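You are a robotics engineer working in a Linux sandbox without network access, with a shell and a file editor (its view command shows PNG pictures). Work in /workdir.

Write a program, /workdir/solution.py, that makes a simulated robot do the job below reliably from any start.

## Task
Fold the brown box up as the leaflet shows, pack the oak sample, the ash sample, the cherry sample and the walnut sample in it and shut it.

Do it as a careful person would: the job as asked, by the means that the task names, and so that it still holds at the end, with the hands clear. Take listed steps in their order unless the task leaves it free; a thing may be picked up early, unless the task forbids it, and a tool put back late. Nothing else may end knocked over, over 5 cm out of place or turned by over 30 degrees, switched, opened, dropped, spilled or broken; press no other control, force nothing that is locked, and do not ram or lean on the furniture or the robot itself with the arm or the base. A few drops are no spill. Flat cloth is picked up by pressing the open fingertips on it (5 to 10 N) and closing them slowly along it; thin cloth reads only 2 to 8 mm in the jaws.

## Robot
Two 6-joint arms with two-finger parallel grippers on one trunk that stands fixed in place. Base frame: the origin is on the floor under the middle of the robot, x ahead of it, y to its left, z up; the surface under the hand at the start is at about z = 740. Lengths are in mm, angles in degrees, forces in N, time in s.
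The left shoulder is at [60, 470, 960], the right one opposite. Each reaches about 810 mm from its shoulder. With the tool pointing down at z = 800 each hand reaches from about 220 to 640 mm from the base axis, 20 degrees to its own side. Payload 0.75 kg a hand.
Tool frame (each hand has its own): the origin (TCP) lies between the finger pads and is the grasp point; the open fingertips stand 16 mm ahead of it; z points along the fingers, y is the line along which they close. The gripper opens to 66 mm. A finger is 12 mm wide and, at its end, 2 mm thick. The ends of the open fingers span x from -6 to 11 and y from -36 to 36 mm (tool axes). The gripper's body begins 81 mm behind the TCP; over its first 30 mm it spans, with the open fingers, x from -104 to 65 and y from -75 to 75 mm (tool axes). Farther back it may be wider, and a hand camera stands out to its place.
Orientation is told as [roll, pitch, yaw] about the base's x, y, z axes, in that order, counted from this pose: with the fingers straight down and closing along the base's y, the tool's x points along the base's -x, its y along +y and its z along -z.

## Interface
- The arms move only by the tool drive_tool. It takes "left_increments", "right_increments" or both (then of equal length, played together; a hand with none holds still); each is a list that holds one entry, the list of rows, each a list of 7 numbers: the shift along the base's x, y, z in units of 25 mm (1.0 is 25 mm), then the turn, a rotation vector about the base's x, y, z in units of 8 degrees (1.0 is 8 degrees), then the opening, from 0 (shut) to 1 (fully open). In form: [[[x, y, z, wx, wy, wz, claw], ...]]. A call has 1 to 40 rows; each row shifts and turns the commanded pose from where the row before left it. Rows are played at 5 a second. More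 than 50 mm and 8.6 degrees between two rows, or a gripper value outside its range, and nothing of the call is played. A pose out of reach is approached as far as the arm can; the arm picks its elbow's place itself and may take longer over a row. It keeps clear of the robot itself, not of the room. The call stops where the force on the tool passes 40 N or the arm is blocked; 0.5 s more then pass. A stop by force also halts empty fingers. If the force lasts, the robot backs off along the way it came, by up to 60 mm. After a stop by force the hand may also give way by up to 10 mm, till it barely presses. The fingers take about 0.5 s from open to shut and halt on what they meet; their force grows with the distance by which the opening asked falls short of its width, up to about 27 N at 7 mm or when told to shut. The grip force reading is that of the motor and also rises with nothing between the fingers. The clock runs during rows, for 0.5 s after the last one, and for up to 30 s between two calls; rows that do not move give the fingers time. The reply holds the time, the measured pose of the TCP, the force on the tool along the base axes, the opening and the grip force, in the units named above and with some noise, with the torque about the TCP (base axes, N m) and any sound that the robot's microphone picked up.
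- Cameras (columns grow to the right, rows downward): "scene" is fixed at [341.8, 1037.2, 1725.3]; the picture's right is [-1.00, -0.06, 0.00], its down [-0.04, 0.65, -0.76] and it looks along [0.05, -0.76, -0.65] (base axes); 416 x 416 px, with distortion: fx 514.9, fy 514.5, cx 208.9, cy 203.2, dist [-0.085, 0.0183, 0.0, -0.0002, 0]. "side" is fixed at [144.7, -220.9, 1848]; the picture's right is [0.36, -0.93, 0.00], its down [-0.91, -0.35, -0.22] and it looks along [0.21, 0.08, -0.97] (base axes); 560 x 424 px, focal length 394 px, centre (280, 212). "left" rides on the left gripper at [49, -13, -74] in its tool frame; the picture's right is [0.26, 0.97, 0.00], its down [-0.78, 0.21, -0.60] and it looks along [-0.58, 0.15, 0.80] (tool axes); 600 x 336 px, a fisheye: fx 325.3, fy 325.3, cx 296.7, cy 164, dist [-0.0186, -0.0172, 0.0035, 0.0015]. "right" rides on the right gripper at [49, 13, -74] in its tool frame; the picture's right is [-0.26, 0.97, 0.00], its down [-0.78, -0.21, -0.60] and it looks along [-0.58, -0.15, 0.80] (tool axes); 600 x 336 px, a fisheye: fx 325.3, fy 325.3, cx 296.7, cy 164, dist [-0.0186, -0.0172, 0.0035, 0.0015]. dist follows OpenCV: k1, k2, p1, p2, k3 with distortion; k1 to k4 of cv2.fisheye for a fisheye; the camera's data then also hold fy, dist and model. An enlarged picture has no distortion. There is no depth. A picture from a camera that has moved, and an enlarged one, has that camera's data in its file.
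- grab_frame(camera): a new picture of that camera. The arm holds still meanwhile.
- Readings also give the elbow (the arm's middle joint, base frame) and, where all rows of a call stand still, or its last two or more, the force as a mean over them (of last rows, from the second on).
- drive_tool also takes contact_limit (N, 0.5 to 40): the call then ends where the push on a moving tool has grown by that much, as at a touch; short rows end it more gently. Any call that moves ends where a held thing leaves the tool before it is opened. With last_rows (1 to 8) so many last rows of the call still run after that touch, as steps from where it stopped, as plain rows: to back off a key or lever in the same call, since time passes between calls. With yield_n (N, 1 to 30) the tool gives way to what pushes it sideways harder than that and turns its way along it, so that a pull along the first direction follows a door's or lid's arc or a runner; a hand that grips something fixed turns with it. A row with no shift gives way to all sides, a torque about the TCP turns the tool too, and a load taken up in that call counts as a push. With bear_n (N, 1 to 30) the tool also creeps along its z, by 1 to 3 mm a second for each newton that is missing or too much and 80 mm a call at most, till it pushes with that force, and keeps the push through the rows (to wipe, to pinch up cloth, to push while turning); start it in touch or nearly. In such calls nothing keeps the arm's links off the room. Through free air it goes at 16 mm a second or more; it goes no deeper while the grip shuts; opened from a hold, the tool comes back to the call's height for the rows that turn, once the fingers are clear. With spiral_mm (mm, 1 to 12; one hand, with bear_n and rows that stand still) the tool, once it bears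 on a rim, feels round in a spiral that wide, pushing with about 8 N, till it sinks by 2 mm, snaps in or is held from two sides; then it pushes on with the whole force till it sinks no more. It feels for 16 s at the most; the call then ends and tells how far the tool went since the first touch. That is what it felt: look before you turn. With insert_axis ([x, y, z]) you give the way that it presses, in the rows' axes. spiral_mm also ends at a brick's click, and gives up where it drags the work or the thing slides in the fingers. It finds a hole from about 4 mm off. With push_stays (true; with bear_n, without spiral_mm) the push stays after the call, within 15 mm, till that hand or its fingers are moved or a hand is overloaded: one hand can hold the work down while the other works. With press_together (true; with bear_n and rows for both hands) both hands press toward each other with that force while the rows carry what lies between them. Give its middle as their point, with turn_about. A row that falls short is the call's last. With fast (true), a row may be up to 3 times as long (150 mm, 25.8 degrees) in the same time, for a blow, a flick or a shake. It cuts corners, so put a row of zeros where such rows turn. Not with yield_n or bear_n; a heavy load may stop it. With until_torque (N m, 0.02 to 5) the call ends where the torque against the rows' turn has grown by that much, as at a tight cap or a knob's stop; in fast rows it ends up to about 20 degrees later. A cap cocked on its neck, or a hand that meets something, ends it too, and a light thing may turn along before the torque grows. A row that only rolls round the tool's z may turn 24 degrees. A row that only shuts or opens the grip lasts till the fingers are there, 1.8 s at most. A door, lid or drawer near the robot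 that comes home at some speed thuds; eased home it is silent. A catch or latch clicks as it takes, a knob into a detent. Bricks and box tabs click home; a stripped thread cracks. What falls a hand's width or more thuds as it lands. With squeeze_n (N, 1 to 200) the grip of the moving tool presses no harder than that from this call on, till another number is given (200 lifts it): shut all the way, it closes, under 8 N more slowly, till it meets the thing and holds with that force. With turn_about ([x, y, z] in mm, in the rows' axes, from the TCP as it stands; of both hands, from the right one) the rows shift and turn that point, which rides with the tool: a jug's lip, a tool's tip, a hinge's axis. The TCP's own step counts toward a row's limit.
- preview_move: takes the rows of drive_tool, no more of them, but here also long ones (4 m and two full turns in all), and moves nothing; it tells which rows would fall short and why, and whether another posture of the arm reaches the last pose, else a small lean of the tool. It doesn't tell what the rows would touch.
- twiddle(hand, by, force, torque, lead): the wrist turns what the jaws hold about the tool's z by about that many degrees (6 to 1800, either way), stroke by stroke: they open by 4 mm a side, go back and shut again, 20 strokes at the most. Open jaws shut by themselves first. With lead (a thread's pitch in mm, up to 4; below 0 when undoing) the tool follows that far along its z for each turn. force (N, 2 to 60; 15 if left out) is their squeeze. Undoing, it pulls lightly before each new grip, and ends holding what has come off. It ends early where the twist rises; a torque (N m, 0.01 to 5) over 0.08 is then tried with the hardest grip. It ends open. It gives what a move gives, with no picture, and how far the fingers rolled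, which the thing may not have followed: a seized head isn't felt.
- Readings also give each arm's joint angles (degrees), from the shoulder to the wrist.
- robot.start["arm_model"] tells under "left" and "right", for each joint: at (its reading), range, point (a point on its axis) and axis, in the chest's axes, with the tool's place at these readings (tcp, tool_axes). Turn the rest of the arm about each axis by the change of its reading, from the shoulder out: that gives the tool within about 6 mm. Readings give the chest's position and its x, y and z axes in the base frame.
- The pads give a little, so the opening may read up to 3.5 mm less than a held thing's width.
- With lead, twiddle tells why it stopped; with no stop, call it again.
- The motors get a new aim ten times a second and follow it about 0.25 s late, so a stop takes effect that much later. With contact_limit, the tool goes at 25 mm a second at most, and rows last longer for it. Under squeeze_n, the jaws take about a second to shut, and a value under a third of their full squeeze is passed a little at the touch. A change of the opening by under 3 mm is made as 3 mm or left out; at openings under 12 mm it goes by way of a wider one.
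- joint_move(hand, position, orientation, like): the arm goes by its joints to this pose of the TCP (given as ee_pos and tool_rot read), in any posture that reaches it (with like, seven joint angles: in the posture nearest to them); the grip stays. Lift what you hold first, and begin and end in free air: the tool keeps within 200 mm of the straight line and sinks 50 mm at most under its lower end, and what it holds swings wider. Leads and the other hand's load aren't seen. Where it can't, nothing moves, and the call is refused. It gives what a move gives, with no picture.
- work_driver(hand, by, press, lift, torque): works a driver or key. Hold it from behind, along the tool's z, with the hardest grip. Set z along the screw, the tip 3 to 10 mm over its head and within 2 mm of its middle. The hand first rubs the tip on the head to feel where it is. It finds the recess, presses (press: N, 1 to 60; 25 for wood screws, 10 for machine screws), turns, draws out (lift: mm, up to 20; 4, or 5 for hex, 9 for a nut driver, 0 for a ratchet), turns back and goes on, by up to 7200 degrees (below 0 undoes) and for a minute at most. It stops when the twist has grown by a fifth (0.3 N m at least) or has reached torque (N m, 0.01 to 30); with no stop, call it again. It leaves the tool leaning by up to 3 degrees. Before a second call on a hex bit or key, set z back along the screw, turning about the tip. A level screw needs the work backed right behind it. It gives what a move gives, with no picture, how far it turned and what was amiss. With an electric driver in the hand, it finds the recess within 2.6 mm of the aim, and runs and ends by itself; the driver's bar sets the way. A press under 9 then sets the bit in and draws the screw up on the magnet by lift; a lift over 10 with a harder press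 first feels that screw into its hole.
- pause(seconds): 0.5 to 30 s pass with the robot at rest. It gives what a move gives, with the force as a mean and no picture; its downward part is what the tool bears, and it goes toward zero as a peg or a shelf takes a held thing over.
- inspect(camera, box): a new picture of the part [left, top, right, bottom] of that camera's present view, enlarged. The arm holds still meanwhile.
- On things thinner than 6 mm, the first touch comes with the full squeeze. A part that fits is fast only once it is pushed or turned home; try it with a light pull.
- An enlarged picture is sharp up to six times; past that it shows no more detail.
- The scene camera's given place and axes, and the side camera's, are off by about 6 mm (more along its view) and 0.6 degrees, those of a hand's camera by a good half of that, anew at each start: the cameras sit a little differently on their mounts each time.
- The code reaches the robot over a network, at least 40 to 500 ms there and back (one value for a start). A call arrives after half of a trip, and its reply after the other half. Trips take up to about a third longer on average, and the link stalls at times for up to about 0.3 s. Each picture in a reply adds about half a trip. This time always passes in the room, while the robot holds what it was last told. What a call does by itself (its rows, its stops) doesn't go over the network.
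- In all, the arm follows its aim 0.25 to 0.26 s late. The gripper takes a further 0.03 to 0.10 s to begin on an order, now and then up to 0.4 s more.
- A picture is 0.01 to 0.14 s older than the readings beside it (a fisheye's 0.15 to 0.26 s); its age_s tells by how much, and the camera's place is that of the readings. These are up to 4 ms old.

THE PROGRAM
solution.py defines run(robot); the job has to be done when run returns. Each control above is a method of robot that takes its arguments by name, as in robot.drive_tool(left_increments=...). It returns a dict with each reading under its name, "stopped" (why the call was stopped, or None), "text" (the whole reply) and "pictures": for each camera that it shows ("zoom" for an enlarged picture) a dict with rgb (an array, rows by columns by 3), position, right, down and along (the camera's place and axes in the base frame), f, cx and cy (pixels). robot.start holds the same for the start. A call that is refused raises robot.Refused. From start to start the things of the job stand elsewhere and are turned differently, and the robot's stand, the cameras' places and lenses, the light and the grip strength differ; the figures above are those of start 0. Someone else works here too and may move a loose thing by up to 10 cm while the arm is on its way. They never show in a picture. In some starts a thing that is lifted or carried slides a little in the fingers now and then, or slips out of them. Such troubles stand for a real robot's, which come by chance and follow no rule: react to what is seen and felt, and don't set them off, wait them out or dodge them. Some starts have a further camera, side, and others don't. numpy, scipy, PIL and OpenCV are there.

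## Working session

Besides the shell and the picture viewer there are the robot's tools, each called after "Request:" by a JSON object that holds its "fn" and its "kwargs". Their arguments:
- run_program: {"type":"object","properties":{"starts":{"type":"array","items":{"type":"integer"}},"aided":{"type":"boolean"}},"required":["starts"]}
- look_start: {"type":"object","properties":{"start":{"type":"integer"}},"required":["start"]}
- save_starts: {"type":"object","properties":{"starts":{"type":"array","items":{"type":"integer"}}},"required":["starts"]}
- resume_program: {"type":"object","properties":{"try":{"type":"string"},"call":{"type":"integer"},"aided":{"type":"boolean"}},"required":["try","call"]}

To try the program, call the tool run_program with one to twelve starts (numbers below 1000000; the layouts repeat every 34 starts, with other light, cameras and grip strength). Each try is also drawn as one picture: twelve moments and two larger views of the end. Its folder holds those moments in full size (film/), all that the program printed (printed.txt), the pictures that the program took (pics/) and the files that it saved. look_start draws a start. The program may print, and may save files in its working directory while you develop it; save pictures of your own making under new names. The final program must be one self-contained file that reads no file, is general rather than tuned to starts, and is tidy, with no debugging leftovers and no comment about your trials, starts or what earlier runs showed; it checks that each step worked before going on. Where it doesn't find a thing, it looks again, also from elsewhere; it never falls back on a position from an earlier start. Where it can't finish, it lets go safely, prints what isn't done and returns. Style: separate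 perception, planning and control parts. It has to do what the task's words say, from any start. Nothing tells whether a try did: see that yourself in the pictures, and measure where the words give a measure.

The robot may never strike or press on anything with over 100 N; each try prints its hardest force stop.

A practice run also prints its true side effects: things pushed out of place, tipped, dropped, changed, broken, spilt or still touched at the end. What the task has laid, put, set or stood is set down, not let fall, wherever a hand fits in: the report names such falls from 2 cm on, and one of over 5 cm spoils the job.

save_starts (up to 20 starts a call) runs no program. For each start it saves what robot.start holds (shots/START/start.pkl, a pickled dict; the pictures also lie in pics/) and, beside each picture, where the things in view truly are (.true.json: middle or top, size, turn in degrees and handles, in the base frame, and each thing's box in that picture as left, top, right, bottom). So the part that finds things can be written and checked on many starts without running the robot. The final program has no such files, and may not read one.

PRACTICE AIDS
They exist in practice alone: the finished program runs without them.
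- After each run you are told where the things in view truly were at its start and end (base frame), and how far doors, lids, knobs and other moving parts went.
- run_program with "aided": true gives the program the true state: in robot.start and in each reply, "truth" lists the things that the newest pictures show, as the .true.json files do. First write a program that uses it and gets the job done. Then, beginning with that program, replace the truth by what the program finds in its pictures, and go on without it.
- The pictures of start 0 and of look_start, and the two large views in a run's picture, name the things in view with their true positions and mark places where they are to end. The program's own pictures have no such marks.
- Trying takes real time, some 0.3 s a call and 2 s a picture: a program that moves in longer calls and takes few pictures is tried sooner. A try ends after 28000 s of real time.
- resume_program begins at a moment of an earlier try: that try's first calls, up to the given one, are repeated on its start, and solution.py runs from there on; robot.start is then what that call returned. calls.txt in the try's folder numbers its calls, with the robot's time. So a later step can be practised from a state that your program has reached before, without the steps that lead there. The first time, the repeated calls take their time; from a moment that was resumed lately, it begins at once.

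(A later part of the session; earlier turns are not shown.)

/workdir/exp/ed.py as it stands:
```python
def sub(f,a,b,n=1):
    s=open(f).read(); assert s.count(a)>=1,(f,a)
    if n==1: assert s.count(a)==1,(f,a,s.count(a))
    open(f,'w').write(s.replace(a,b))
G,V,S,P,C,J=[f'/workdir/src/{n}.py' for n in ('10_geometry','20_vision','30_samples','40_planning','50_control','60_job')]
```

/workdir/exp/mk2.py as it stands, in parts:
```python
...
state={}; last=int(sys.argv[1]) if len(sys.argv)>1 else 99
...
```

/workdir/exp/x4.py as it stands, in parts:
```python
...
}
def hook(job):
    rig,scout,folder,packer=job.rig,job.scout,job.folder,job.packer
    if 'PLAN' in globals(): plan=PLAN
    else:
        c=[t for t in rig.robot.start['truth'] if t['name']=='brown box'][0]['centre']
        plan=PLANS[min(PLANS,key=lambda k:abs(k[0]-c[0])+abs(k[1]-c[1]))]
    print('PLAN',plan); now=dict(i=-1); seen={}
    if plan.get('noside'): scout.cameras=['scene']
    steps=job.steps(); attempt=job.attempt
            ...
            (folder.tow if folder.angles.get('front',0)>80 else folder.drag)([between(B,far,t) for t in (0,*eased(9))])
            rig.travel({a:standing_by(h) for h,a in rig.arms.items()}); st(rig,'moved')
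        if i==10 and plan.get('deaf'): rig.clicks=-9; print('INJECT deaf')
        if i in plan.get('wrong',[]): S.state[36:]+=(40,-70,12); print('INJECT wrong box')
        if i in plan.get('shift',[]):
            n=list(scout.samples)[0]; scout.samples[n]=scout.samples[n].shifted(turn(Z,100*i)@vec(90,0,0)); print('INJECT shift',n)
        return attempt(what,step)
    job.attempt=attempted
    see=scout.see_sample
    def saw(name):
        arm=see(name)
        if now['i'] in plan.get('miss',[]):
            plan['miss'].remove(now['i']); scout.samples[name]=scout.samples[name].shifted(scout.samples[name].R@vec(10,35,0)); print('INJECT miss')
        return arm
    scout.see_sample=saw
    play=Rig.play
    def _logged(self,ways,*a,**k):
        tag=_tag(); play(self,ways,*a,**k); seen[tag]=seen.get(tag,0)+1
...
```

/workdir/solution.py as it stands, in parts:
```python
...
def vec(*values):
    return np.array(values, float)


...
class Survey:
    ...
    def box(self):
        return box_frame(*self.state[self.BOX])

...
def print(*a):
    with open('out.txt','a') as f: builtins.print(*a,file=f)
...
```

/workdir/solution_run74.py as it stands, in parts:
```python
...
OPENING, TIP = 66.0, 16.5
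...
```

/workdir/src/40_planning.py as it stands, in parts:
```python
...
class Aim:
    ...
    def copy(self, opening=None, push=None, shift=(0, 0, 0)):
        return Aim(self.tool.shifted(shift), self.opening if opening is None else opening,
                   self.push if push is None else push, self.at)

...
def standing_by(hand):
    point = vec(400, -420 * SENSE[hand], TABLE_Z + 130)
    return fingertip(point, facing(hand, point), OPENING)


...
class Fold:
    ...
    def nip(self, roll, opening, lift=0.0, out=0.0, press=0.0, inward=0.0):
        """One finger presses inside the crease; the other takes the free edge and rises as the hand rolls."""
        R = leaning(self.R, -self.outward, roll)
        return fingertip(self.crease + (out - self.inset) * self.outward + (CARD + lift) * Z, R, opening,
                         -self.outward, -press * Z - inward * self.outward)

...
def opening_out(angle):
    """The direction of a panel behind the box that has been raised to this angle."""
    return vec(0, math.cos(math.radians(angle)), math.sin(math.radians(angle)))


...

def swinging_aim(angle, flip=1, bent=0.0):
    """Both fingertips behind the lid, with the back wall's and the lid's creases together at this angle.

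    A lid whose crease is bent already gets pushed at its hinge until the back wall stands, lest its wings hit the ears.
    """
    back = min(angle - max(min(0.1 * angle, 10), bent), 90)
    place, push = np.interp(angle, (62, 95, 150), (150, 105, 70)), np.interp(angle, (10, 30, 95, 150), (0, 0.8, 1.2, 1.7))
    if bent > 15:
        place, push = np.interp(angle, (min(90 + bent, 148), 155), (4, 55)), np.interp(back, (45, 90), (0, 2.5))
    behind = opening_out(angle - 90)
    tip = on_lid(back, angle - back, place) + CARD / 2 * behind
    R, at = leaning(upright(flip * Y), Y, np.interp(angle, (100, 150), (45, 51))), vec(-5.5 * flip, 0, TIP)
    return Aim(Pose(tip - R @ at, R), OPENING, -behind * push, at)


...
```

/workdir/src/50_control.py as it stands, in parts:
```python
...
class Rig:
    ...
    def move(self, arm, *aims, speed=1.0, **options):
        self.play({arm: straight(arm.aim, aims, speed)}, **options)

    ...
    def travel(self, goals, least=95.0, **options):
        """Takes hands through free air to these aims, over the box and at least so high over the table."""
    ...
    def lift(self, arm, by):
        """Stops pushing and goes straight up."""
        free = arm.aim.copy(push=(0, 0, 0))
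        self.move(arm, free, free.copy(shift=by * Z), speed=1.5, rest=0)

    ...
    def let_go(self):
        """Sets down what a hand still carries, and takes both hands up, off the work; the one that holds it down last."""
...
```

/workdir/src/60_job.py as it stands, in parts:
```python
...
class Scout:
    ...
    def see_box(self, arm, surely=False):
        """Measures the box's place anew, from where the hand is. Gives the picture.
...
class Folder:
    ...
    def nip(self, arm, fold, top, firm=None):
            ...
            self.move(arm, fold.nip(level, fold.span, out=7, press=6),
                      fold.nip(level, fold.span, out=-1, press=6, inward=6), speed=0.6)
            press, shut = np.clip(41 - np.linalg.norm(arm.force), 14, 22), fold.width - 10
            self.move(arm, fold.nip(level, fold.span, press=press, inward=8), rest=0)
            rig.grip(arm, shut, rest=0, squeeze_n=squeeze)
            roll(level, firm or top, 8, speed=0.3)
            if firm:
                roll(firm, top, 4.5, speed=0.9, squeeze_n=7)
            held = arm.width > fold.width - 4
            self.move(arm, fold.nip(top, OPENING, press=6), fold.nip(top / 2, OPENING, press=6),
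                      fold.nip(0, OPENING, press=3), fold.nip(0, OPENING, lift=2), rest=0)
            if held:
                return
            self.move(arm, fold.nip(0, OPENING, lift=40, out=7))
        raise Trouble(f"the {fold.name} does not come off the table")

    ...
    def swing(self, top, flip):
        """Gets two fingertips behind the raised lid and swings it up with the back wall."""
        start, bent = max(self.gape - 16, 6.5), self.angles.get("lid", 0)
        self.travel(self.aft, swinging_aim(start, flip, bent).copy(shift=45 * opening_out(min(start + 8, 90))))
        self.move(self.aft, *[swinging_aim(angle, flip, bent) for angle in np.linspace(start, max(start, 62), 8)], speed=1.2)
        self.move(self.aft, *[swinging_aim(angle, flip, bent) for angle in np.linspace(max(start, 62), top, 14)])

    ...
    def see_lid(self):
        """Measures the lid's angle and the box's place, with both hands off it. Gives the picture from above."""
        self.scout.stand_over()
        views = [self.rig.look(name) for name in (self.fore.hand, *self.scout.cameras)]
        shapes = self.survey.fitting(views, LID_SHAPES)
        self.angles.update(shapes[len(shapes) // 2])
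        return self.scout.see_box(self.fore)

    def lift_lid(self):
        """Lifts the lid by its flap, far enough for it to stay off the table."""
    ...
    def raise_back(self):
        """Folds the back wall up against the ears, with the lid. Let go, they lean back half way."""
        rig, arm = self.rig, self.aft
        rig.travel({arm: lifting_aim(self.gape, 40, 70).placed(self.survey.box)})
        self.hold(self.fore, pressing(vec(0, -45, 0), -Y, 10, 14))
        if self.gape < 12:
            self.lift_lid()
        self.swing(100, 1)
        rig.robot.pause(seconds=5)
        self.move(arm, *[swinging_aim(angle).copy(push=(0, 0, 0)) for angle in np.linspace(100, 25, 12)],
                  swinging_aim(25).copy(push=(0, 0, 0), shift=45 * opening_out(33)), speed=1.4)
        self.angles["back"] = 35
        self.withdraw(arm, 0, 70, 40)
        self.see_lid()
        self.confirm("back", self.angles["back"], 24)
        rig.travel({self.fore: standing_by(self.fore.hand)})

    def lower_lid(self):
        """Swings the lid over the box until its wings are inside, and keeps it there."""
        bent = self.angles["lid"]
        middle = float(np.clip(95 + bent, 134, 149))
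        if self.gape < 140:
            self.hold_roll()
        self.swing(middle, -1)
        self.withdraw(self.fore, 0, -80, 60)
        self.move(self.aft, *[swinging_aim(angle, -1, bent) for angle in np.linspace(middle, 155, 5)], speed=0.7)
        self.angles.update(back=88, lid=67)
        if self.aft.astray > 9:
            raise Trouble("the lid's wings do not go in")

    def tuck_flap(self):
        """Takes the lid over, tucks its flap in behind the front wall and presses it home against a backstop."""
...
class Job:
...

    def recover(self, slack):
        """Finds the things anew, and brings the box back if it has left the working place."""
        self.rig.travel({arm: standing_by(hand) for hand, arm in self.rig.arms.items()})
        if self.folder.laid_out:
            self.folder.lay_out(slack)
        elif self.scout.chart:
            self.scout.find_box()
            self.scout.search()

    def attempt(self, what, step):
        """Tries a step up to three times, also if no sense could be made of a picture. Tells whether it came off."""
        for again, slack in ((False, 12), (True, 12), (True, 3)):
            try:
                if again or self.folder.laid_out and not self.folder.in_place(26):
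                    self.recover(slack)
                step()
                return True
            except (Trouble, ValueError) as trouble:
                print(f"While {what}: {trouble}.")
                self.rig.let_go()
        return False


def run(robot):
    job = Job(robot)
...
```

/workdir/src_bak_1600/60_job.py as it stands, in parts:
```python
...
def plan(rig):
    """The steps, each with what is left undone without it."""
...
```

```bash
cd /workdir; python3 - <<'E'
exec(open('exp/ed.py').read())
sub(J,'''            held = arm.width > fold.width - 4
            self.move(arm, fold.nip(top, OPENING, press=6), fold.nip(top / 2, OPENING, press=6),
                      fold.nip(0, OPENING, press=3), fold.nip(0, OPENING, lift=2), rest=0)
            if held:
                return
            self.move(arm, fold.nip(0, OPENING, lift=40, out=7))
''','''            if arm.width > fold.width - 4:
                self.move(arm, fold.nip(top, OPENING, press=6), fold.nip(top / 2, OPENING, press=6),
                          fold.nip(0, OPENING, press=3), fold.nip(0, OPENING, lift=2), rest=0)
                return
            rig.lift(arm, 20)
            self.move(arm, fold.nip(level, fold.span, lift=40, out=7))
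''')
sub(J,'''        self.travel(self.aft, swinging_aim(start, flip, bent).copy(shift=45 * opening_out(min(start + 8, 90))))
        self.move(self.aft, *[swinging_aim(angle, flip, bent) for angle in np.linspace(start, max(start, 62), 8)], speed=1.2)
''','''        behind = 110 * Y if bent > BENT else 45 * opening_out(min(start + 8, 90))
        self.travel(self.aft, swinging_aim(start, flip, bent).copy(shift=behind))
        self.move(self.aft, *[swinging_aim(angle, flip, bent) for angle in np.linspace(start, max(start, 62), 8)], speed=1.2)
''')
sub(J,'''        middle = float(np.clip(95 + bent, 134, 149))
''','''        middle = float(np.clip(102 + bent, 134, 149))
''')
sub(P,'''def swinging_aim(angle, flip=1, bent=0.0):''','''# From this angle on, the lid's crease counts as bent.
BENT = 15.0


def swinging_aim(angle, flip=1, bent=0.0):''')
sub(P,'''    if bent > 15:
        place, push = np.interp(angle, (min(90 + bent, 148), 155), (4, 55)), np.interp(back, (45, 90), (0, 2.5))
''','''    if bent > BENT:
        outward = np.clip((angle - min(92 + bent, 139)) / 10, 0, 1)
        place, push = 4 + 66 * outward, np.interp(back, (45, 90), (0, 2.5)) - 0.8 * outward
''')
sub(J,'''        return self.scout.see_box(self.fore)

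    def lift_lid''','''        return self.scout.see_box(self.fore, True)

    def lift_lid''')
sub(J,'''        self.see_lid()
        self.lower_lid()
        self.tuck_flap()
        self.see_lid()
        if self.gape < 172:
''','''        self.see_lid()
        if self.gape < 172:
            self.lower_lid()
            self.tuck_flap()
            self.see_lid()
        if self.gape < 172:
''')
sub(J,'''    def recover(self, slack):
        """Finds the things anew, and brings the box back if it has left the working place."""
        self.rig.travel({arm: standing_by(hand) for hand, arm in self.rig.arms.items()})
''','''    def stand_by(self):
        self.rig.travel({arm: standing_by(hand) for hand, arm in self.rig.arms.items()})

    def recover(self, slack):
        """Finds the things anew, and brings the box back if it has left the working place."""
        self.stand_by()
''')
sub(J,'''                self.rig.let_go()
        return False
''','''                self.rig.let_go()
        with suppress(Trouble):
            self.stand_by()
        return False
''')
E
cat exp/mk2.py; cat exp/dry2.py | head -60; sed -n '/^def standing_by/,/^def /p' src/40_planning.py
```

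```text
"""mk2.py [last] [RUN START[,START] INDEX]: dev build; with RUN: to be resumed before step INDEX"""
import sys,glob,os
state={}; last=int(sys.argv[1]) if len(sys.argv)>1 else 99
if len(sys.argv)>2:
  for st in sys.argv[3].split(','):
    d=glob.glob(f'/workdir/runs/{int(sys.argv[2]):03d}_start{st}')[0]
    L=[l for l in open(d+'/state.txt') if l.split()[1]==sys.argv[4]][-1].split()
    t=float(L[2]); state[t]=L[3]
    calls=[l.split() for l in open(d+'/calls.txt')]
    c=min((c for c in calls if c[0].isdigit()),key=lambda c:abs(float(c[1])-t+0.1))
    print('resume',d.split('/')[-1],c[:2],t)
SRC=''.join(open(f).read() for f in sorted(glob.glob('/workdir/src/*.py')))
for a,b in (("        if np.median(np.abs(fit.fun[:-6])) > 0.4","        self.quality = (clear.sum(), len(clear), np.median(np.abs(fit.fun[:-6])) * 1.4, np.linalg.norm(x))\n"),("        return [shape for shape, score in zip","        self.scores = scores\n")):
    assert SRC.count(a)==1; SRC=SRC.replace(a,b+a)
open('/workdir/solution.py','w').write(SRC+f'STATE={state!r}\nLAST={last}\n'+open('/workdir/exp/lib2.py').read()+(open(os.environ['EXTRA']).read() if 'EXTRA' in os.environ else ''))
"""kinematic dry run of the whole job: dry2.py layouts steps"""
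import sys,signal
exec(open('/workdir/exp/dev.py').read())
from scipy.spatial import cKDTree
signal.alarm(550)
src=open('/workdir/exp/dry.py').read(); exec(src[src.index('def _box'):src.index('M={}')])
M={}
def _m(k,v): M[k]=min(M.get(k,1e9),float(v))
LIM=dict(pitch=18,range=5,elbow=16,body=8,hull=15,leaf=-10,gap=35); LIM['-step']=-14
def _tag():
    f=sys._getframe(2); names=[]
    while f:
        n=f.f_code.co_name
        if n not in ('move','travel','play','<listcomp>','shift','look_at') and 'self' in f.f_locals: names.append(n)
        f=f.f_back
    return '<'.join(names[:2])
def _play(self,ways,rest=1,**o):
    if not ways: return
    count=max(len(a) for a in ways.values())+rest; tag=_tag(); self.clicks=2
    for i in range(count):
        for arm,aims in ways.items():
            before=arm.order.copy(); arm.rows([aims[min(i,len(aims)-1)]]); arm.joints=arm.goal
            arm.width=44.5 if (tag=='grip<take' or arm.width==44.5) and arm.opening==0 else max(arm.opening,55*(o.get('squeeze_n')==10 or 'nip' in tag))
            h=arm.hand[0]
            for q in (arm.goal,arm.order):
                _m(h+'pitch',q[4]); _m(h+'range',np.minimum(q-JOINT_RANGE[:,0],JOINT_RANGE[:,1]-q).min()); _m(h+'elbow',q[2]-11.3)
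                P=arm_chain(arm.hand,q)[0]@BODY; low=P[P[:,2]<890]
                if len(low): _m(h+'body',low[:,0].min()-177)
                if q is arm.goal:
                    _m(h+'hull',P[:,2].min()-TABLE_Z); P=P[np.abs(P[:,1])<300]
                    if len(P): _m(h+'leaf',590-(P[:,0]-0.45*(P[:,2]-740)).max())
            _m(h+'-step',-np.abs(arm.order-before).max())
        if (i%3==0 or i==count-1) and np.linalg.norm(np.subtract(*[a.tool.p for a in self.arms.values()]))<400:
            A,B=(np.vstack(cloud(a.hand,a.goal,a.width)) for a in self.arms.values())
            _m('gap',cKDTree(A).query(B,distance_upper_bound=150)[0].min())
    CLOCK[0]+=count*.2+.9
    bad={k:round(v) for k,v in M.items() if v<LIM[k if k=='gap' else k[1:]]}
    if bad: print('   ',tag,bad)
    M.clear()
Rig.play=_play; Rig.settle=lambda *a,**k:None; Arm.anchor=lambda *s:None
class Fake:
    Refused=KeyError
    def pause(s,**k): return s.start
def rng(a): return [i for p in a.split(',') for i in range(int(p.split('-')[0]),int(p.split('-')[-1])+1)]
_absorb=Survey.absorb
def _see_sample(self,name):
    guess=self.samples[name]; arm=self.arm_at(guess.p)
    self.rig.travel({arm:sample_view(arm.hand,guess)}); return arm
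Scout.see_sample=_see_sample
samples_in_box=lambda *a:[None]*4
Survey.missing=lambda s,v:0; Survey.crease_angle=Survey.ear_angle=lambda s,*a:100
Survey.fitting=lambda s,v,sh:[sh[0]] if sh is FRONT_SHAPES else [dict(back=35,lid=0) if 'BENT' not in os.environ or job.scout.samples else dict(back=52,lid=54)] if s.angles.get('lid',0)<1 else [sh[-1]]
for s in rng(sys.argv[1]):
    r=Fake(); r.start=pickle.load(open(f'/workdir/shots/{s}/start.pkl','rb')); CLOCK=[0]
    job=Job(r); rig=job.rig; J={h:a.joints for h,a in rig.arms.items()}; V={n:View(p,n,J.get(n)) for n,p in r.start['pictures'].items()}
    Rig.look=lambda self,c: V[c]
    n=[0]
    def _a(self,v,*a):
        n[0]+=1; return _absorb(self,v) if n[0]<=4 else True
    Survey.absorb=_a
def standing_by(hand):
    point = vec(400, -420 * SENSE[hand], TABLE_Z + 130)
    return fingertip(point, facing(hand, point), OPENING)


def between(start, end, t):
```

```bash
cd /workdir; python3 - <<'E'
s=open('exp/x4.py').read()
a=s.index('PLANS={'); b=s.index('def hook')
s=s[:a]+'''PLANS={
 (416,-16): dict(abort=[(22,'tuck_flap<shut',2)],off=[4]),
 (336,-14): dict(abort=[(22,'tuck_flap<shut',3)]),
 (364,-130): dict(abort=[(22,'lower_lid<shut',1)],off=[12]),
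 (392,13): dict(abort=[(22,'tuck_flap<shut',6)]),
 (303,-35): dict(abort=[(22,'tuck_flap<shut',9)],noside=1),
 (450,-118): dict(abort=[(22,'swing<lower_lid',3)],off=[4]),
 (347,-118): dict(abort=[(22,'swing<lower_lid',2)]),
 (440,14): dict(move=[22],noside=1),
 (364,-117): dict(abort=[(22,'tuck_flap<shut',7)]),
 (338,-18): dict(move=[22],off=[12]),
 (366,-12): dict(abort=[(22,'lower_lid<shut',1)]),
 (340,-103): dict(abort=[(22,'tuck_flap<shut',10)]),
}
'''+s[b:]
s=s.replace('''    see=scout.see_sample
''','''    see_box=scout.see_box
    def saw_box(*a):
        view=see_box(*a)
        if now['i'] in plan.get('off',[]):
            plan['off'].remove(now['i']); rig.survey.state[36:38]+=(rig.survey.box.R@vec(13,0,0))[:2]; print('INJECT off')
        return view
    scout.see_box=saw_box
    see=scout.see_sample
''')
open('exp/x4.py','w').write(s)
import random,glob
random.seed(86)
old=[129535,224193,232585,258126,367706,524075,695463,791546,869423,876265,923910,953478]
print([34*random.randrange(300,29000)+o%34 for o in old])
E
timeout 500 python3 exp/dry2.py 0,17 0-23 | cut -c1-160 | tail -30; BENT=1 timeout 200 python3 exp/dry2.py 0,17 0-23 | grep -i "swing\|lower" | cut -c1-160;  EXTRA=exp/x4.py python3 exp/mk2.py 23; python3 -c "import ast;ast.parse(open('solution.py').read())"
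```

```text
[892053, 876789, 44769, 629882, 943564, 363935, 838161, 23588, 866567, 87839, 798688, 569754]
    lift<sweep {'gap': 26}
    lift<hold {'gap': 30}
    hold<hold_roll {'gap': 26}
   time 858
layout 17
   moved [('ash', array([ 464., -336.]), array([ 496., -352.])), ('cherry', array([252., 208.]), array([420., 504.]))]
    right_sides {'gap': 27}
    roll<nip {'gap': 31}
    nip<fold_up {'gap': 32}
    sweep<fold_up {'gap': 26}
    sweep<fold_up {'gap': 26}
    sweep<fold_up {'gap': 26}
    sweep<fold_up {'gap': 26}
    sweep<fold_up {'gap': 26}
    sweep<fold_up {'gap': 26}
    sweep<fold_up {'gap': 26}
    lift<sweep {'gap': 27}
    roll<nip {'gap': 29}
    nip<fold_up {'gap': 29}
    sweep<fold_up {'gap': 27}
    sweep<fold_up {'gap': 27}
    sweep<fold_up {'gap': 27}
    sweep<fold_up {'gap': 27}
    sweep<fold_up {'gap': 27}
    sweep<fold_up {'gap': 27}
    sweep<fold_up {'gap': 27}
    lift<sweep {'gap': 27}
    lift<hold {'gap': 33}
    hold<hold_roll {'gap': 30}
   time 870
```

Request:
{"fn": "run_program", "kwargs": {"starts": [892053,876789,44769,629882,943564,363935,838161,23588,866567,87839,798688,569754], "aided": true}}

```text
start 892053: the program ran to its end; ended at 885 s after 438 calls; force stops 0; side effects: none; picture: runs/086_start892053/film.png
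truly, at the start (base frame, mm): brown box middle [303.0, -35.0, 741.0], turned 14.0 degrees; oak sample middle [498.0, 356.0, 750.0], turned 4.0 degrees; brown box inside top [302.0, -34.0, 743.0], turned 14.0 degrees; ash sample middle [338.0, -299.0, 750.0], turned -54.0 degrees; cherry sample middle [474.0, 227.0, 750.0], turned -148.0 degrees; walnut sample middle [429.0, -270.0, 750.0], turned -65.0 degrees; brown box front wall middle [332.0, -149.0, 741.0], turned to -0.0 degrees (shut 90.0, open 0.0); brown box wall top middle [339.0, -176.0, 741.0], turned to -0.0 degrees (shut 90.0, open 0.0); brown box inner wall middle [346.0, -203.0, 741.0], turned to 0.0 degrees (shut 90.0, open 0.0); brown box left front ear middle [224.0, -177.0, 741.0], turned to -0.0 degrees (shut 90.0, open 0.0); brown box right front ear middle [440.0, -121.0, 741.0], turned to -0.0 degrees (shut 90.0, open 0.0); brown box left side middle [195.0, -63.0, 741.0], turned to 0.0 degrees (shut 90.0, open 0.0); brown box right side middle [411.0, -8.0, 741.0], turned to 0.0 degrees (shut 90.0, open 0.0); brown box right back ear middle [382.0, 105.0, 741.0], turned to 0.0 degrees (shut 90.0, open 0.0); brown box right lid wing middle [343.0, 214.0, 741.0], turned to 0.0 degrees (shut 90.0, open 0.0); brown box back wall middle [274.0, 78.0, 741.0], turned to -0.0 degrees (shut 90.0, open 0.0)
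truly, at the end (base frame, mm): brown box middle [393.0, -58.0, 741.0], turned 3.0 degrees; oak sample middle [420.0, -7.0, 753.0], turned -87.0 degrees; ash sample middle [425.0, -89.0, 753.0], turned 93.0 degrees; cherry sample middle [357.0, -8.0, 753.0], turned 93.0 degrees; walnut sample middle [363.0, -95.0, 753.0], turned -87.0 degrees; brown box lid flap middle [397.0, -137.0, 799.0], turned to 91.4 degrees (shut 90.0, open 0.0); brown box wall top middle [398.0, -146.0, 792.0], turned to 87.3 degrees (shut 90.0, open 0.0); brown box front wall middle [398.0, -149.0, 767.0], turned to 89.4 degrees (shut 90.0, open 0.0); brown box inner wall middle [397.0, -142.0, 767.0], turned to 91.9 degrees (shut 90.0, open 0.0); brown box lid middle [392.0, -49.0, 805.0], turned to 83.9 degrees (shut 90.0, open 0.0); brown box right front ear middle [455.0, -143.0, 767.0], turned to 89.6 degrees (shut 90.0, open 0.0); brown box left front ear middle [340.0, -149.0, 767.0], turned to 89.6 degrees (shut 90.0, open 0.0); brown box right lid wing middle [471.0, -51.0, 787.0], turned to 101.0 degrees (shut 90.0, open 0.0); brown box left lid wing middle [314.0, -59.0, 787.0], turned to 100.1 degrees (shut 90.0, open 0.0); brown box right side middle [479.0, -53.0, 767.0], turned to 89.8 degrees (shut 90.0, open 0.0); brown box left side middle [306.0, -62.0, 767.0], turned to 89.2 degrees (shut 90.0, open 0.0)
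truly, parts that move: brown box front wall turns from 90 (shut) to 0 (open) degrees: -0 at the start, -0.3 to 90.5 on the way, 89.4 at the end; brown box wall top turns from 90 (shut) to 0 (open) degrees: -0 at the start, -0 to 101.2 on the way, 87.3 at the end; brown box inner wall turns from 90 (shut) to 0 (open) degrees: 0 at the start, 0 to 112.9 on the way, 91.9 at the end; brown box left front ear turns from 90 (shut) to 0 (open) degrees: -0 at the start, -26.6 to 139.3 on the way, 89.6 at the end; brown box right front ear turns from 90 (shut) to 0 (open) degrees: -0 at the start, -73 to 148.9 on the way, 89.6 at the end; brown box left side turns from 90 (shut) to 0 (open) degrees: 0 at the start, 0 to 145.8 on the way, 89.2 at the end; brown box right side turns from 90 (shut) to 0 (open) degrees: 0 at the start, 0 to 159.3 on the way, 89.8 at the end; brown box right back ear turns from 90 (shut) to 0 (open) degrees: 0 at the start, -72.9 to 154.2 on the way, 89.4 at the end

start 876789: the program ran to its end; ended at 976 s after 476 calls; force stops 0; side effects: none; picture: runs/086_start876789/film.png
truly, at the start (base frame, mm): brown box middle [347.0, -118.0, 741.0], turned -34.0 degrees; oak sample middle [415.0, 281.0, 750.0], turned -150.0 degrees; brown box inside top [347.0, -117.0, 743.0], turned -34.0 degrees; ash sample middle [243.0, -440.0, 750.0], turned -127.0 degrees; cherry sample middle [438.0, 440.0, 750.0], turned 110.0 degrees; walnut sample middle [539.0, -360.0, 750.0], turned 47.0 degrees; brown box right front ear middle [372.0, -278.0, 741.0], turned to -0.0 degrees (shut 90.0, open 0.0); brown box right side middle [439.0, -182.0, 741.0], turned to 0.0 degrees (shut 90.0, open 0.0); brown box front wall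 middle [280.0, -215.0, 741.0], turned to -0.0 degrees (shut 90.0, open 0.0); brown box wall top middle [264.0, -238.0, 741.0], turned to -0.0 degrees (shut 90.0, open 0.0); brown box inner wall middle [249.0, -261.0, 741.0], turned to 0.0 degrees (shut 90.0, open 0.0); brown box right back ear middle [504.0, -86.0, 741.0], turned to 0.0 degrees (shut 90.0, open 0.0); brown box left back ear middle [320.0, 41.0, 741.0], turned to 0.0 degrees (shut 90.0, open 0.0); brown box left front ear middle [188.0, -152.0, 741.0], turned to -0.0 degrees (shut 90.0, open 0.0); brown box left side middle [254.0, -55.0, 741.0], turned to 0.0 degrees (shut 90.0, open 0.0); brown box back wall middle [413.0, -22.0, 741.0], turned to -0.0 degrees (shut 90.0, open 0.0)
truly, at the end (base frame, mm): brown box middle [402.0, -66.0, 741.0], turned 2.0 degrees; oak sample middle [433.0, -15.0, 753.0], turned 93.0 degrees; ash sample middle [435.0, -96.0, 753.0], turned -89.0 degrees; cherry sample middle [371.0, -19.0, 753.0], turned 93.0 degrees; brown box wall top middle [406.0, -155.0, 792.0], turned to 89.9 degrees (shut 90.0, open 0.0); brown box lid flap middle [405.0, -146.0, 768.0], turned to 86.4 degrees (shut 90.0, open 0.0); brown box front wall middle [406.0, -158.0, 767.0], turned to 89.4 degrees (shut 90.0, open 0.0); brown box inner wall middle [405.0, -151.0, 767.0], turned to 89.3 degrees (shut 90.0, open 0.0); brown box lid middle [402.0, -59.0, 790.0], turned to 93.3 degrees (shut 90.0, open 0.0); brown box left lid wing middle [323.0, -65.0, 771.0], turned to 98.9 degrees (shut 90.0, open 0.0); brown box right lid wing middle [480.0, -59.0, 771.0], turned to 101.6 degrees (shut 90.0, open 0.0); brown box left side middle [316.0, -69.0, 767.0], turned to 89.4 degrees (shut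 90.0, open 0.0); brown box right side middle [489.0, -63.0, 767.0], turned to 89.4 degrees (shut 90.0, open 0.0); brown box back wall middle [399.0, 26.0, 767.0], turned to 87.6 degrees (shut 90.0, open 0.0); brown box left back ear middle [340.0, 20.0, 767.0], turned to 89.4 degrees (shut 90.0, open 0.0); brown box right back ear middle [458.0, 24.0, 767.0], turned to 89.4 degrees (shut 90.0, open 0.0)
truly, parts that move: brown box right front ear turns from 90 (shut) to 0 (open) degrees: -0 at the start, -30.3 to 150.9 on the way, 89.6 at the end; brown box right side turns from 90 (shut) to 0 (open) degrees: 0 at the start, 0 to 147.4 on the way, 89.4 at the end; brown box front wall turns from 90 (shut) to 0 (open) degrees: -0 at the start, -0.2 to 90.5 on the way, 89.4 at the end; brown box wall top turns from 90 (shut) to 0 (open) degrees: -0 at the start, -0 to 110.8 on the way, 89.9 at the end; brown box inner wall turns from 90 (shut) to 0 (open) degrees: 0 at the start, -1.4 to 110.8 on the way, 89.3 at the end; brown box right back ear turns from 90 (shut) to 0 (open) degrees: 0 at the start, -30.2 to 154.3 on the way, 89.4 at the end; brown box left back ear turns from 90 (shut) to 0 (open) degrees: 0 at the start, -22.8 to 153.9 on the way, 89.4 at the end; brown box left front ear turns from 90 (shut) to 0 (open) degrees: -0 at the start, -22.8 to 141.3 on the way, 89.6 at the end

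start 44769: the program ran to its end; ended at 1199 s after 527 calls; force stops 1, the hardest at 40 N; side effects: none; picture: runs/086_start44769/film.png
truly, at the start (base frame, mm): brown box middle [416.0, -16.0, 741.0], turned 17.0 degrees; oak sample middle [333.0, 480.0, 750.0], turned 0.0 degrees; brown box inside top [416.0, -14.0, 743.0], turned 17.0 degrees; ash sample middle [303.0, -265.0, 750.0], turned -170.0 degrees; cherry sample middle [604.0, 325.0, 750.0], turned 67.0 degrees; walnut sample middle [489.0, -319.0, 750.0], turned 105.0 degrees; brown box lid middle [350.0, 203.0, 741.0], turned to 0.0 degrees (shut 90.0, open 0.0); brown box right lid wing middle [447.0, 235.0, 741.0], turned to 0.0 degrees (shut 90.0, open 0.0); brown box back wall middle [383.0, 96.0, 741.0], turned to -0.0 degrees (shut 90.0, open 0.0); brown box lid flap middle [320.0, 305.0, 741.0], turned to 0.0 degrees (shut 90.0, open 0.0); brown box left lid wing middle [252.0, 176.0, 741.0], turned to 0.0 degrees (shut 90.0, open 0.0); brown box right back ear middle [490.0, 128.0, 741.0], turned to 0.0 degrees (shut 90.0, open 0.0); brown box left back ear middle [276.0, 63.0, 741.0], turned to 0.0 degrees (shut 90.0, open 0.0); brown box left side middle [310.0, -48.0, 741.0], turned to 0.0 degrees (shut 90.0, open 0.0); brown box left front ear middle [344.0, -161.0, 741.0], turned to -0.0 degrees (shut 90.0, open 0.0); brown box right side middle [523.0, 16.0, 741.0], turned to 0.0 degrees (shut 90.0, open 0.0)
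truly, at the end (base frame, mm): brown box middle [407.0, -70.0, 741.0], turned 2.0 degrees; brown box wall top middle [409.0, -159.0, 791.0], turned to 90.9 degrees (shut 90.0, open 0.0); brown box lid flap middle [409.0, -150.0, 770.0], turned to 87.1 degrees (shut 90.0, open 0.0); brown box front wall middle [409.0, -162.0, 767.0], turned to 89.4 degrees (shut 90.0, open 0.0); brown box inner wall middle [409.0, -155.0, 767.0], turned to 88.3 degrees (shut 90.0, open 0.0); brown box lid middle [406.0, -63.0, 791.0], turned to 92.6 degrees (shut 90.0, open 0.0); brown box left lid wing middle [329.0, -68.0, 772.0], turned to 101.7 degrees (shut 90.0, open 0.0); brown box right lid wing middle [485.0, -64.0, 772.0], turned to 101.9 degrees (shut 90.0, open 0.0); brown box left side middle [320.0, -72.0, 767.0], turned to 89.4 degrees (shut 90.0, open 0.0); brown box right side middle [493.0, -68.0, 767.0], turned to 89.3 degrees (shut 90.0, open 0.0); brown box back wall middle [404.0, 23.0, 767.0], turned to 87.7 degrees (shut 90.0, open 0.0); leaflet middle [693.0, -1.0, 873.0], turned -80.0 degrees
truly, parts that move: brown box lid turns from 90 (shut) to 0 (open) degrees: 0 at the start, -0.8 to 92.6 on the way, 92.6 at the end; brown box right lid wing turns from 90 (shut) to 0 (open) degrees: 0 at the start, 0 to 172 on the way, 101.9 at the end; brown box back wall turns from 90 (shut) to 0 (open) degrees: -0 at the start, -0.2 to 90.5 on the way, 87.7 at the end; brown box lid flap turns from 90 (shut) to 0 (open) degrees: 0 at the start, 0 to 111.3 on the way, 87.1 at the end; brown box left lid wing turns from 90 (shut) to 0 (open) degrees: 0 at the start, 0 to 172 on the way, 101.7 at the end; brown box right back ear turns from 90 (shut) to 0 (open) degrees: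 0 at the start, -32.8 to 154.4 on the way, 89.4 at the end; brown box left back ear turns from 90 (shut) to 0 (open) degrees: 0 at the start, -45.4 to 156.1 on the way, 89.6 at the end; brown box left side turns from 90 (shut) to 0 (open) degrees: 0 at the start, -0.2 to 151 on the way, 89.4 at the end

start 629882: the program ran to its end; ended at 1027 s after 486 calls; force stops 0; side effects: none; picture: runs/086_start629882/film.png
truly, at the start (base frame, mm): brown box middle [440.0, 14.0, 741.0], turned -170.0 degrees; oak sample middle [307.0, 247.0, 750.0], turned -8.0 degrees; brown box inside top [441.0, 12.0, 743.0], turned -170.0 degrees; ash sample middle [484.0, -466.0, 750.0], turned 29.0 degrees; cherry sample middle [496.0, 326.0, 750.0], turned -113.0 degrees; walnut sample middle [311.0, -475.0, 750.0], turned -151.0 degrees; brown box right lid wing middle [382.0, -232.0, 741.0], turned to 0.0 degrees (shut 90.0, open 0.0); brown box right front ear middle [310.0, 109.0, 741.0], turned to -0.0 degrees (shut 90.0, open 0.0); brown box right back ear middle [351.0, -121.0, 741.0], turned to 0.0 degrees (shut 90.0, open 0.0); brown box right side middle [330.0, -6.0, 741.0], turned to 0.0 degrees (shut 90.0, open 0.0); brown box front wall middle [419.0, 129.0, 741.0], turned to -0.0 degrees (shut 90.0, open 0.0); brown box wall top middle [414.0, 157.0, 741.0], turned to -0.0 degrees (shut 90.0, open 0.0); brown box lid middle [481.0, -211.0, 741.0], turned to 0.0 degrees (shut 90.0, open 0.0); brown box inner wall middle [409.0, 184.0, 741.0], turned to 0.0 degrees (shut 90.0, open 0.0); brown box back wall middle [461.0, -101.0, 741.0], turned to -0.0 degrees (shut 90.0, open 0.0); brown box lid flap middle [500.0, -316.0, 741.0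], turned to 0.0 degrees (shut 90.0, open 0.0)
truly, at the end (base frame, mm): brown box middle [403.0, 86.0, 741.0], turned 176.0 degrees; oak sample middle [435.0, 116.0, 753.0], turned -94.0 degrees; brown box inside top [403.0, 85.0, 743.0], turned 176.0 degrees; ash sample middle [430.0, 34.0, 753.0], turned 86.0 degrees; cherry sample middle [372.0, 125.0, 753.0], turned 85.0 degrees; walnut sample middle [368.0, 41.0, 753.0], turned 85.0 degrees; brown box wall top middle [410.0, 175.0, 792.0], turned to 86.2 degrees (shut 90.0, open 0.0); brown box lid flap middle [409.0, 166.0, 771.0], turned to 87.2 degrees (shut 90.0, open 0.0); brown box inner wall middle [409.0, 171.0, 767.0], turned to 93.0 degrees (shut 90.0, open 0.0); brown box front wall middle [410.0, 178.0, 767.0], turned to 89.4 degrees (shut 90.0, open 0.0); brown box left front ear middle [467.0, 170.0, 767.0], turned to 89.6 degrees (shut 90.0, open 0.0); brown box right front ear middle [352.0, 179.0, 767.0], turned to 89.6 degrees (shut 90.0, open 0.0); brown box lid middle [402.0, 79.0, 792.0], turned to 92.4 degrees (shut 90.0, open 0.0); brown box left lid wing middle [480.0, 77.0, 772.0], turned to 101.5 degrees (shut 90.0, open 0.0); brown box right lid wing middle [324.0, 89.0, 772.0], turned to 101.2 degrees (shut 90.0, open 0.0); brown box left side middle [489.0, 80.0, 767.0], turned to 89.2 degrees (shut 90.0, open 0.0)
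truly, parts that move: brown box right lid wing turns from 90 (shut) to 0 (open) degrees: 0 at the start, 0 to 172 on the way, 101.2 at the end; brown box right front ear turns from 90 (shut) to 0 (open) degrees: -0 at the start, -29.2 to 142.3 on the way, 89.6 at the end; brown box right back ear turns from 90 (shut) to 0 (open) degrees: 0 at the start, -29.1 to 151.1 on the way, 89.4 at the end; brown box right side turns from 90 (shut) to 0 (open) degrees: 0 at the start, 0 to 147.1 on the way, 89.1 at the end; brown box front wall turns from 90 (shut) to 0 (open) degrees: -0 at the start, -0.3 to 90.5 on the way, 89.4 at the end; brown box wall top turns from 90 (shut) to 0 (open) degrees: -0 at the start, -0 to 102.8 on the way, 86.2 at the end; brown box lid turns from 90 (shut) to 0 (open) degrees: 0 at the start, -0.9 to 92.4 on the way, 92.4 at the end; brown box inner wall turns from 90 (shut) to 0 (open) degrees: 0 at the start, 0 to 112.6 on the way, 93 at the end

start 943564: the program ran to its end; ended at 1060 s after 487 calls; force stops 1, the hardest at 42 N; side effects: none; picture: runs/086_start943564/film.png
truly, at the start (base frame, mm): brown box middle [450.0, -118.0, 741.0], turned 33.0 degrees; oak sample middle [619.0, 347.0, 750.0], turned -23.0 degrees; brown box inside top [449.0, -117.0, 743.0], turned 33.0 degrees; ash sample middle [535.0, -373.0, 750.0], turned 34.0 degrees; cherry sample middle [312.0, 320.0, 750.0], turned 72.0 degrees; walnut sample middle [412.0, -495.0, 750.0], turned 19.0 degrees; brown box lid middle [326.0, 74.0, 741.0], turned to 0.0 degrees (shut 90.0, open 0.0); brown box back wall middle [387.0, -20.0, 741.0], turned to -0.0 degrees (shut 90.0, open 0.0); brown box right lid wing middle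 [410.0, 131.0, 741.0], turned to 0.0 degrees (shut 90.0, open 0.0); brown box left lid wing middle [239.0, 21.0, 741.0], turned to 0.0 degrees (shut 90.0, open 0.0); brown box right back ear middle [481.0, 40.0, 741.0], turned to 0.0 degrees (shut 90.0, open 0.0); brown box lid flap middle [268.0, 163.0, 741.0], turned to 0.0 degrees (shut 90.0, open 0.0); brown box left back ear middle [294.0, -81.0, 741.0], turned to 0.0 degrees (shut 90.0, open 0.0); brown box left side middle [357.0, -179.0, 741.0], turned to 0.0 degrees (shut 90.0, open 0.0); brown box left front ear middle [421.0, -277.0, 741.0], turned to -0.0 degrees (shut 90.0, open 0.0); brown box right side middle [544.0, -57.0, 741.0], turned to 0.0 degrees (shut 90.0, open 0.0)
truly, at the end (base frame, mm): brown box middle [401.0, -69.0, 741.0], turned 1.0 degrees; oak sample middle [434.0, -19.0, 753.0], turned -88.0 degrees; brown box inside top [401.0, -67.0, 743.0], turned 1.0 degrees; ash sample middle [433.0, -98.0, 753.0], turned 91.0 degrees; cherry sample middle [369.0, -20.0, 753.0], turned 90.0 degrees; walnut sample middle [371.0, -101.0, 753.0], turned 91.0 degrees; brown box wall top middle [403.0, -157.0, 791.0], turned to 94.2 degrees (shut 90.0, open 0.0); brown box lid flap middle [403.0, -149.0, 770.0], turned to 86.9 degrees (shut 90.0, open 0.0); brown box front wall middle [403.0, -161.0, 767.0], turned to 89.5 degrees (shut 90.0, open 0.0); brown box inner wall middle [403.0, -154.0, 766.0], turned to 85.0 degrees (shut 90.0, open 0.0); brown box lid middle [401.0, -62.0, 791.0], turned to 92.8 degrees (shut 90.0, open 0.0); brown box right lid wing middle [479.0, -64.0, 772.0], turned to 101.0 degrees (shut 90.0, open 0.0); brown box left lid wing middle [322.0, -66.0, 772.0],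 turned to 99.2 degrees (shut 90.0, open 0.0); brown box left side middle [314.0, -70.0, 767.0], turned to 89.7 degrees (shut 90.0, open 0.0); brown box right side middle [488.0, -67.0, 767.0], turned to 89.7 degrees (shut 90.0, open 0.0); brown box back wall middle [399.0, 24.0, 767.0], turned to 87.5 degrees (shut 90.0, open 0.0)
truly, parts that move: brown box lid turns from 90 (shut) to 0 (open) degrees: 0 at the start, -0.9 to 92.8 on the way, 92.8 at the end; brown box back wall turns from 90 (shut) to 0 (open) degrees: -0 at the start, -0.2 to 90.5 on the way, 87.5 at the end; brown box right lid wing turns from 90 (shut) to 0 (open) degrees: 0 at the start, 0 to 172 on the way, 101 at the end; brown box left lid wing turns from 90 (shut) to 0 (open) degrees: 0 at the start, 0 to 168.3 on the way, 99.2 at the end; brown box right back ear turns from 90 (shut) to 0 (open) degrees: 0 at the start, -32.9 to 150.1 on the way, 89.4 at the end; brown box lid flap turns from 90 (shut) to 0 (open) degrees: 0 at the start, 0 to 108.4 on the way, 86.9 at the end; brown box left back ear turns from 90 (shut) to 0 (open) degrees: 0 at the start, -28 to 154 on the way, 89.4 at the end; brown box left side turns from 90 (shut) to 0 (open) degrees: 0 at the start, -0.2 to 146.9 on the way, 89.7 at the end

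start 363935: the program ran to its end; ended at 933 s after 453 calls; force stops 0; side effects: none; picture: runs/086_start363935/film.png
truly, at the start (base frame, mm): brown box middle [364.0, -117.0, 741.0], turned 5.0 degrees; oak sample middle [235.0, 305.0, 750.0], turned 142.0 degrees; brown box inside top [364.0, -115.0, 743.0], turned 5.0 degrees; ash sample middle [291.0, -445.0, 750.0], turned 150.0 degrees; cherry sample middle [386.0, 360.0, 750.0], turned -78.0 degrees; walnut sample middle [497.0, -462.0, 750.0], turned -22.0 degrees; brown box lid middle [343.0, 110.0, 741.0], turned to 0.0 degrees (shut 90.0, open 0.0); brown box back wall middle [353.0, -1.0, 741.0], turned to -0.0 degrees (shut 90.0, open 0.0); brown box inner wall middle [380.0, -290.0, 741.0], turned to 0.0 degrees (shut 90.0, open 0.0); brown box right lid wing middle [444.0, 123.0, 741.0], turned to 0.0 degrees (shut 90.0, open 0.0); brown box left lid wing middle [241.0, 104.0, 741.0], turned to 0.0 degrees (shut 90.0, open 0.0); brown box wall top middle [377.0, -262.0, 741.0], turned to -0.0 degrees (shut 90.0, open 0.0); brown box right back ear middle [464.0, 9.0, 741.0], turned to 0.0 degrees (shut 90.0, open 0.0); brown box left back ear middle [242.0, -12.0, 741.0], turned to 0.0 degrees (shut 90.0, open 0.0); brown box front wall middle [375.0, -233.0, 741.0], turned to -0.0 degrees (shut 90.0, open 0.0); brown box lid flap middle [333.0, 217.0, 741.0], turned to 0.0 degrees (shut 90.0, open 0.0)
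truly, at the end (base frame, mm): brown box wall top middle [400.0, -165.0, 792.0], turned to 89.5 degrees (shut 90.0, open 0.0); brown box lid flap middle [400.0, -156.0, 768.0], turned to 86.3 degrees (shut 90.0, open 0.0); brown box front wall middle [400.0, -168.0, 767.0], turned to 89.4 degrees (shut 90.0, open 0.0); brown box inner wall middle [400.0, -161.0, 767.0], turned to 89.7 degrees (shut 90.0, open 0.0); brown box lid middle [398.0, -69.0, 790.0], turned to 93.4 degrees (shut 90.0, open 0.0); brown box right lid wing middle [477.0, -71.0, 771.0], turned to 101.6 degrees (shut 90.0, open 0.0); brown box left lid wing middle [320.0, -73.0, 771.0], turned to 101.1 degrees (shut 90.0, open 0.0); brown box right side middle [485.0, -75.0, 767.0], turned to 89.4 degrees (shut 90.0, open 0.0); brown box left side middle [312.0, -77.0, 767.0], turned to 89.4 degrees (shut 90.0, open 0.0); brown box back wall middle [397.0, 16.0, 767.0], turned to 87.6 degrees (shut 90.0, open 0.0); leaflet middle [686.0, -145.0, 873.0], turned -88.0 degrees
truly, parts that move: brown box lid turns from 90 (shut) to 0 (open) degrees: 0 at the start, -0.9 to 93.4 on the way, 93.4 at the end; brown box back wall turns from 90 (shut) to 0 (open) degrees: -0 at the start, -0.3 to 90.5 on the way, 87.6 at the end; brown box inner wall turns from 90 (shut) to 0 (open) degrees: 0 at the start, -1.5 to 111.3 on the way, 89.7 at the end; brown box right lid wing turns from 90 (shut) to 0 (open) degrees: 0 at the start, 0 to 172 on the way, 101.6 at the end; brown box left lid wing turns from 90 (shut) to 0 (open) degrees: 0 at the start, 0 to 172 on the way, 101.1 at the end; brown box wall top turns from 90 (shut) to 0 (open) degrees: -0 at the start, -0 to 110.2 on the way, 89.5 at the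 end; brown box right back ear turns from 90 (shut) to 0 (open) degrees: 0 at the start, -30.7 to 156.3 on the way, 89.5 at the end; brown box left back ear turns from 90 (shut) to 0 (open) degrees: 0 at the start, -27.4 to 153.2 on the way, 89.5 at the end

start 838161: the program ran to its end; ended at 999 s after 496 calls; force stops 1, the hardest at 43 N; side effects: none; picture: runs/086_start838161/film.png
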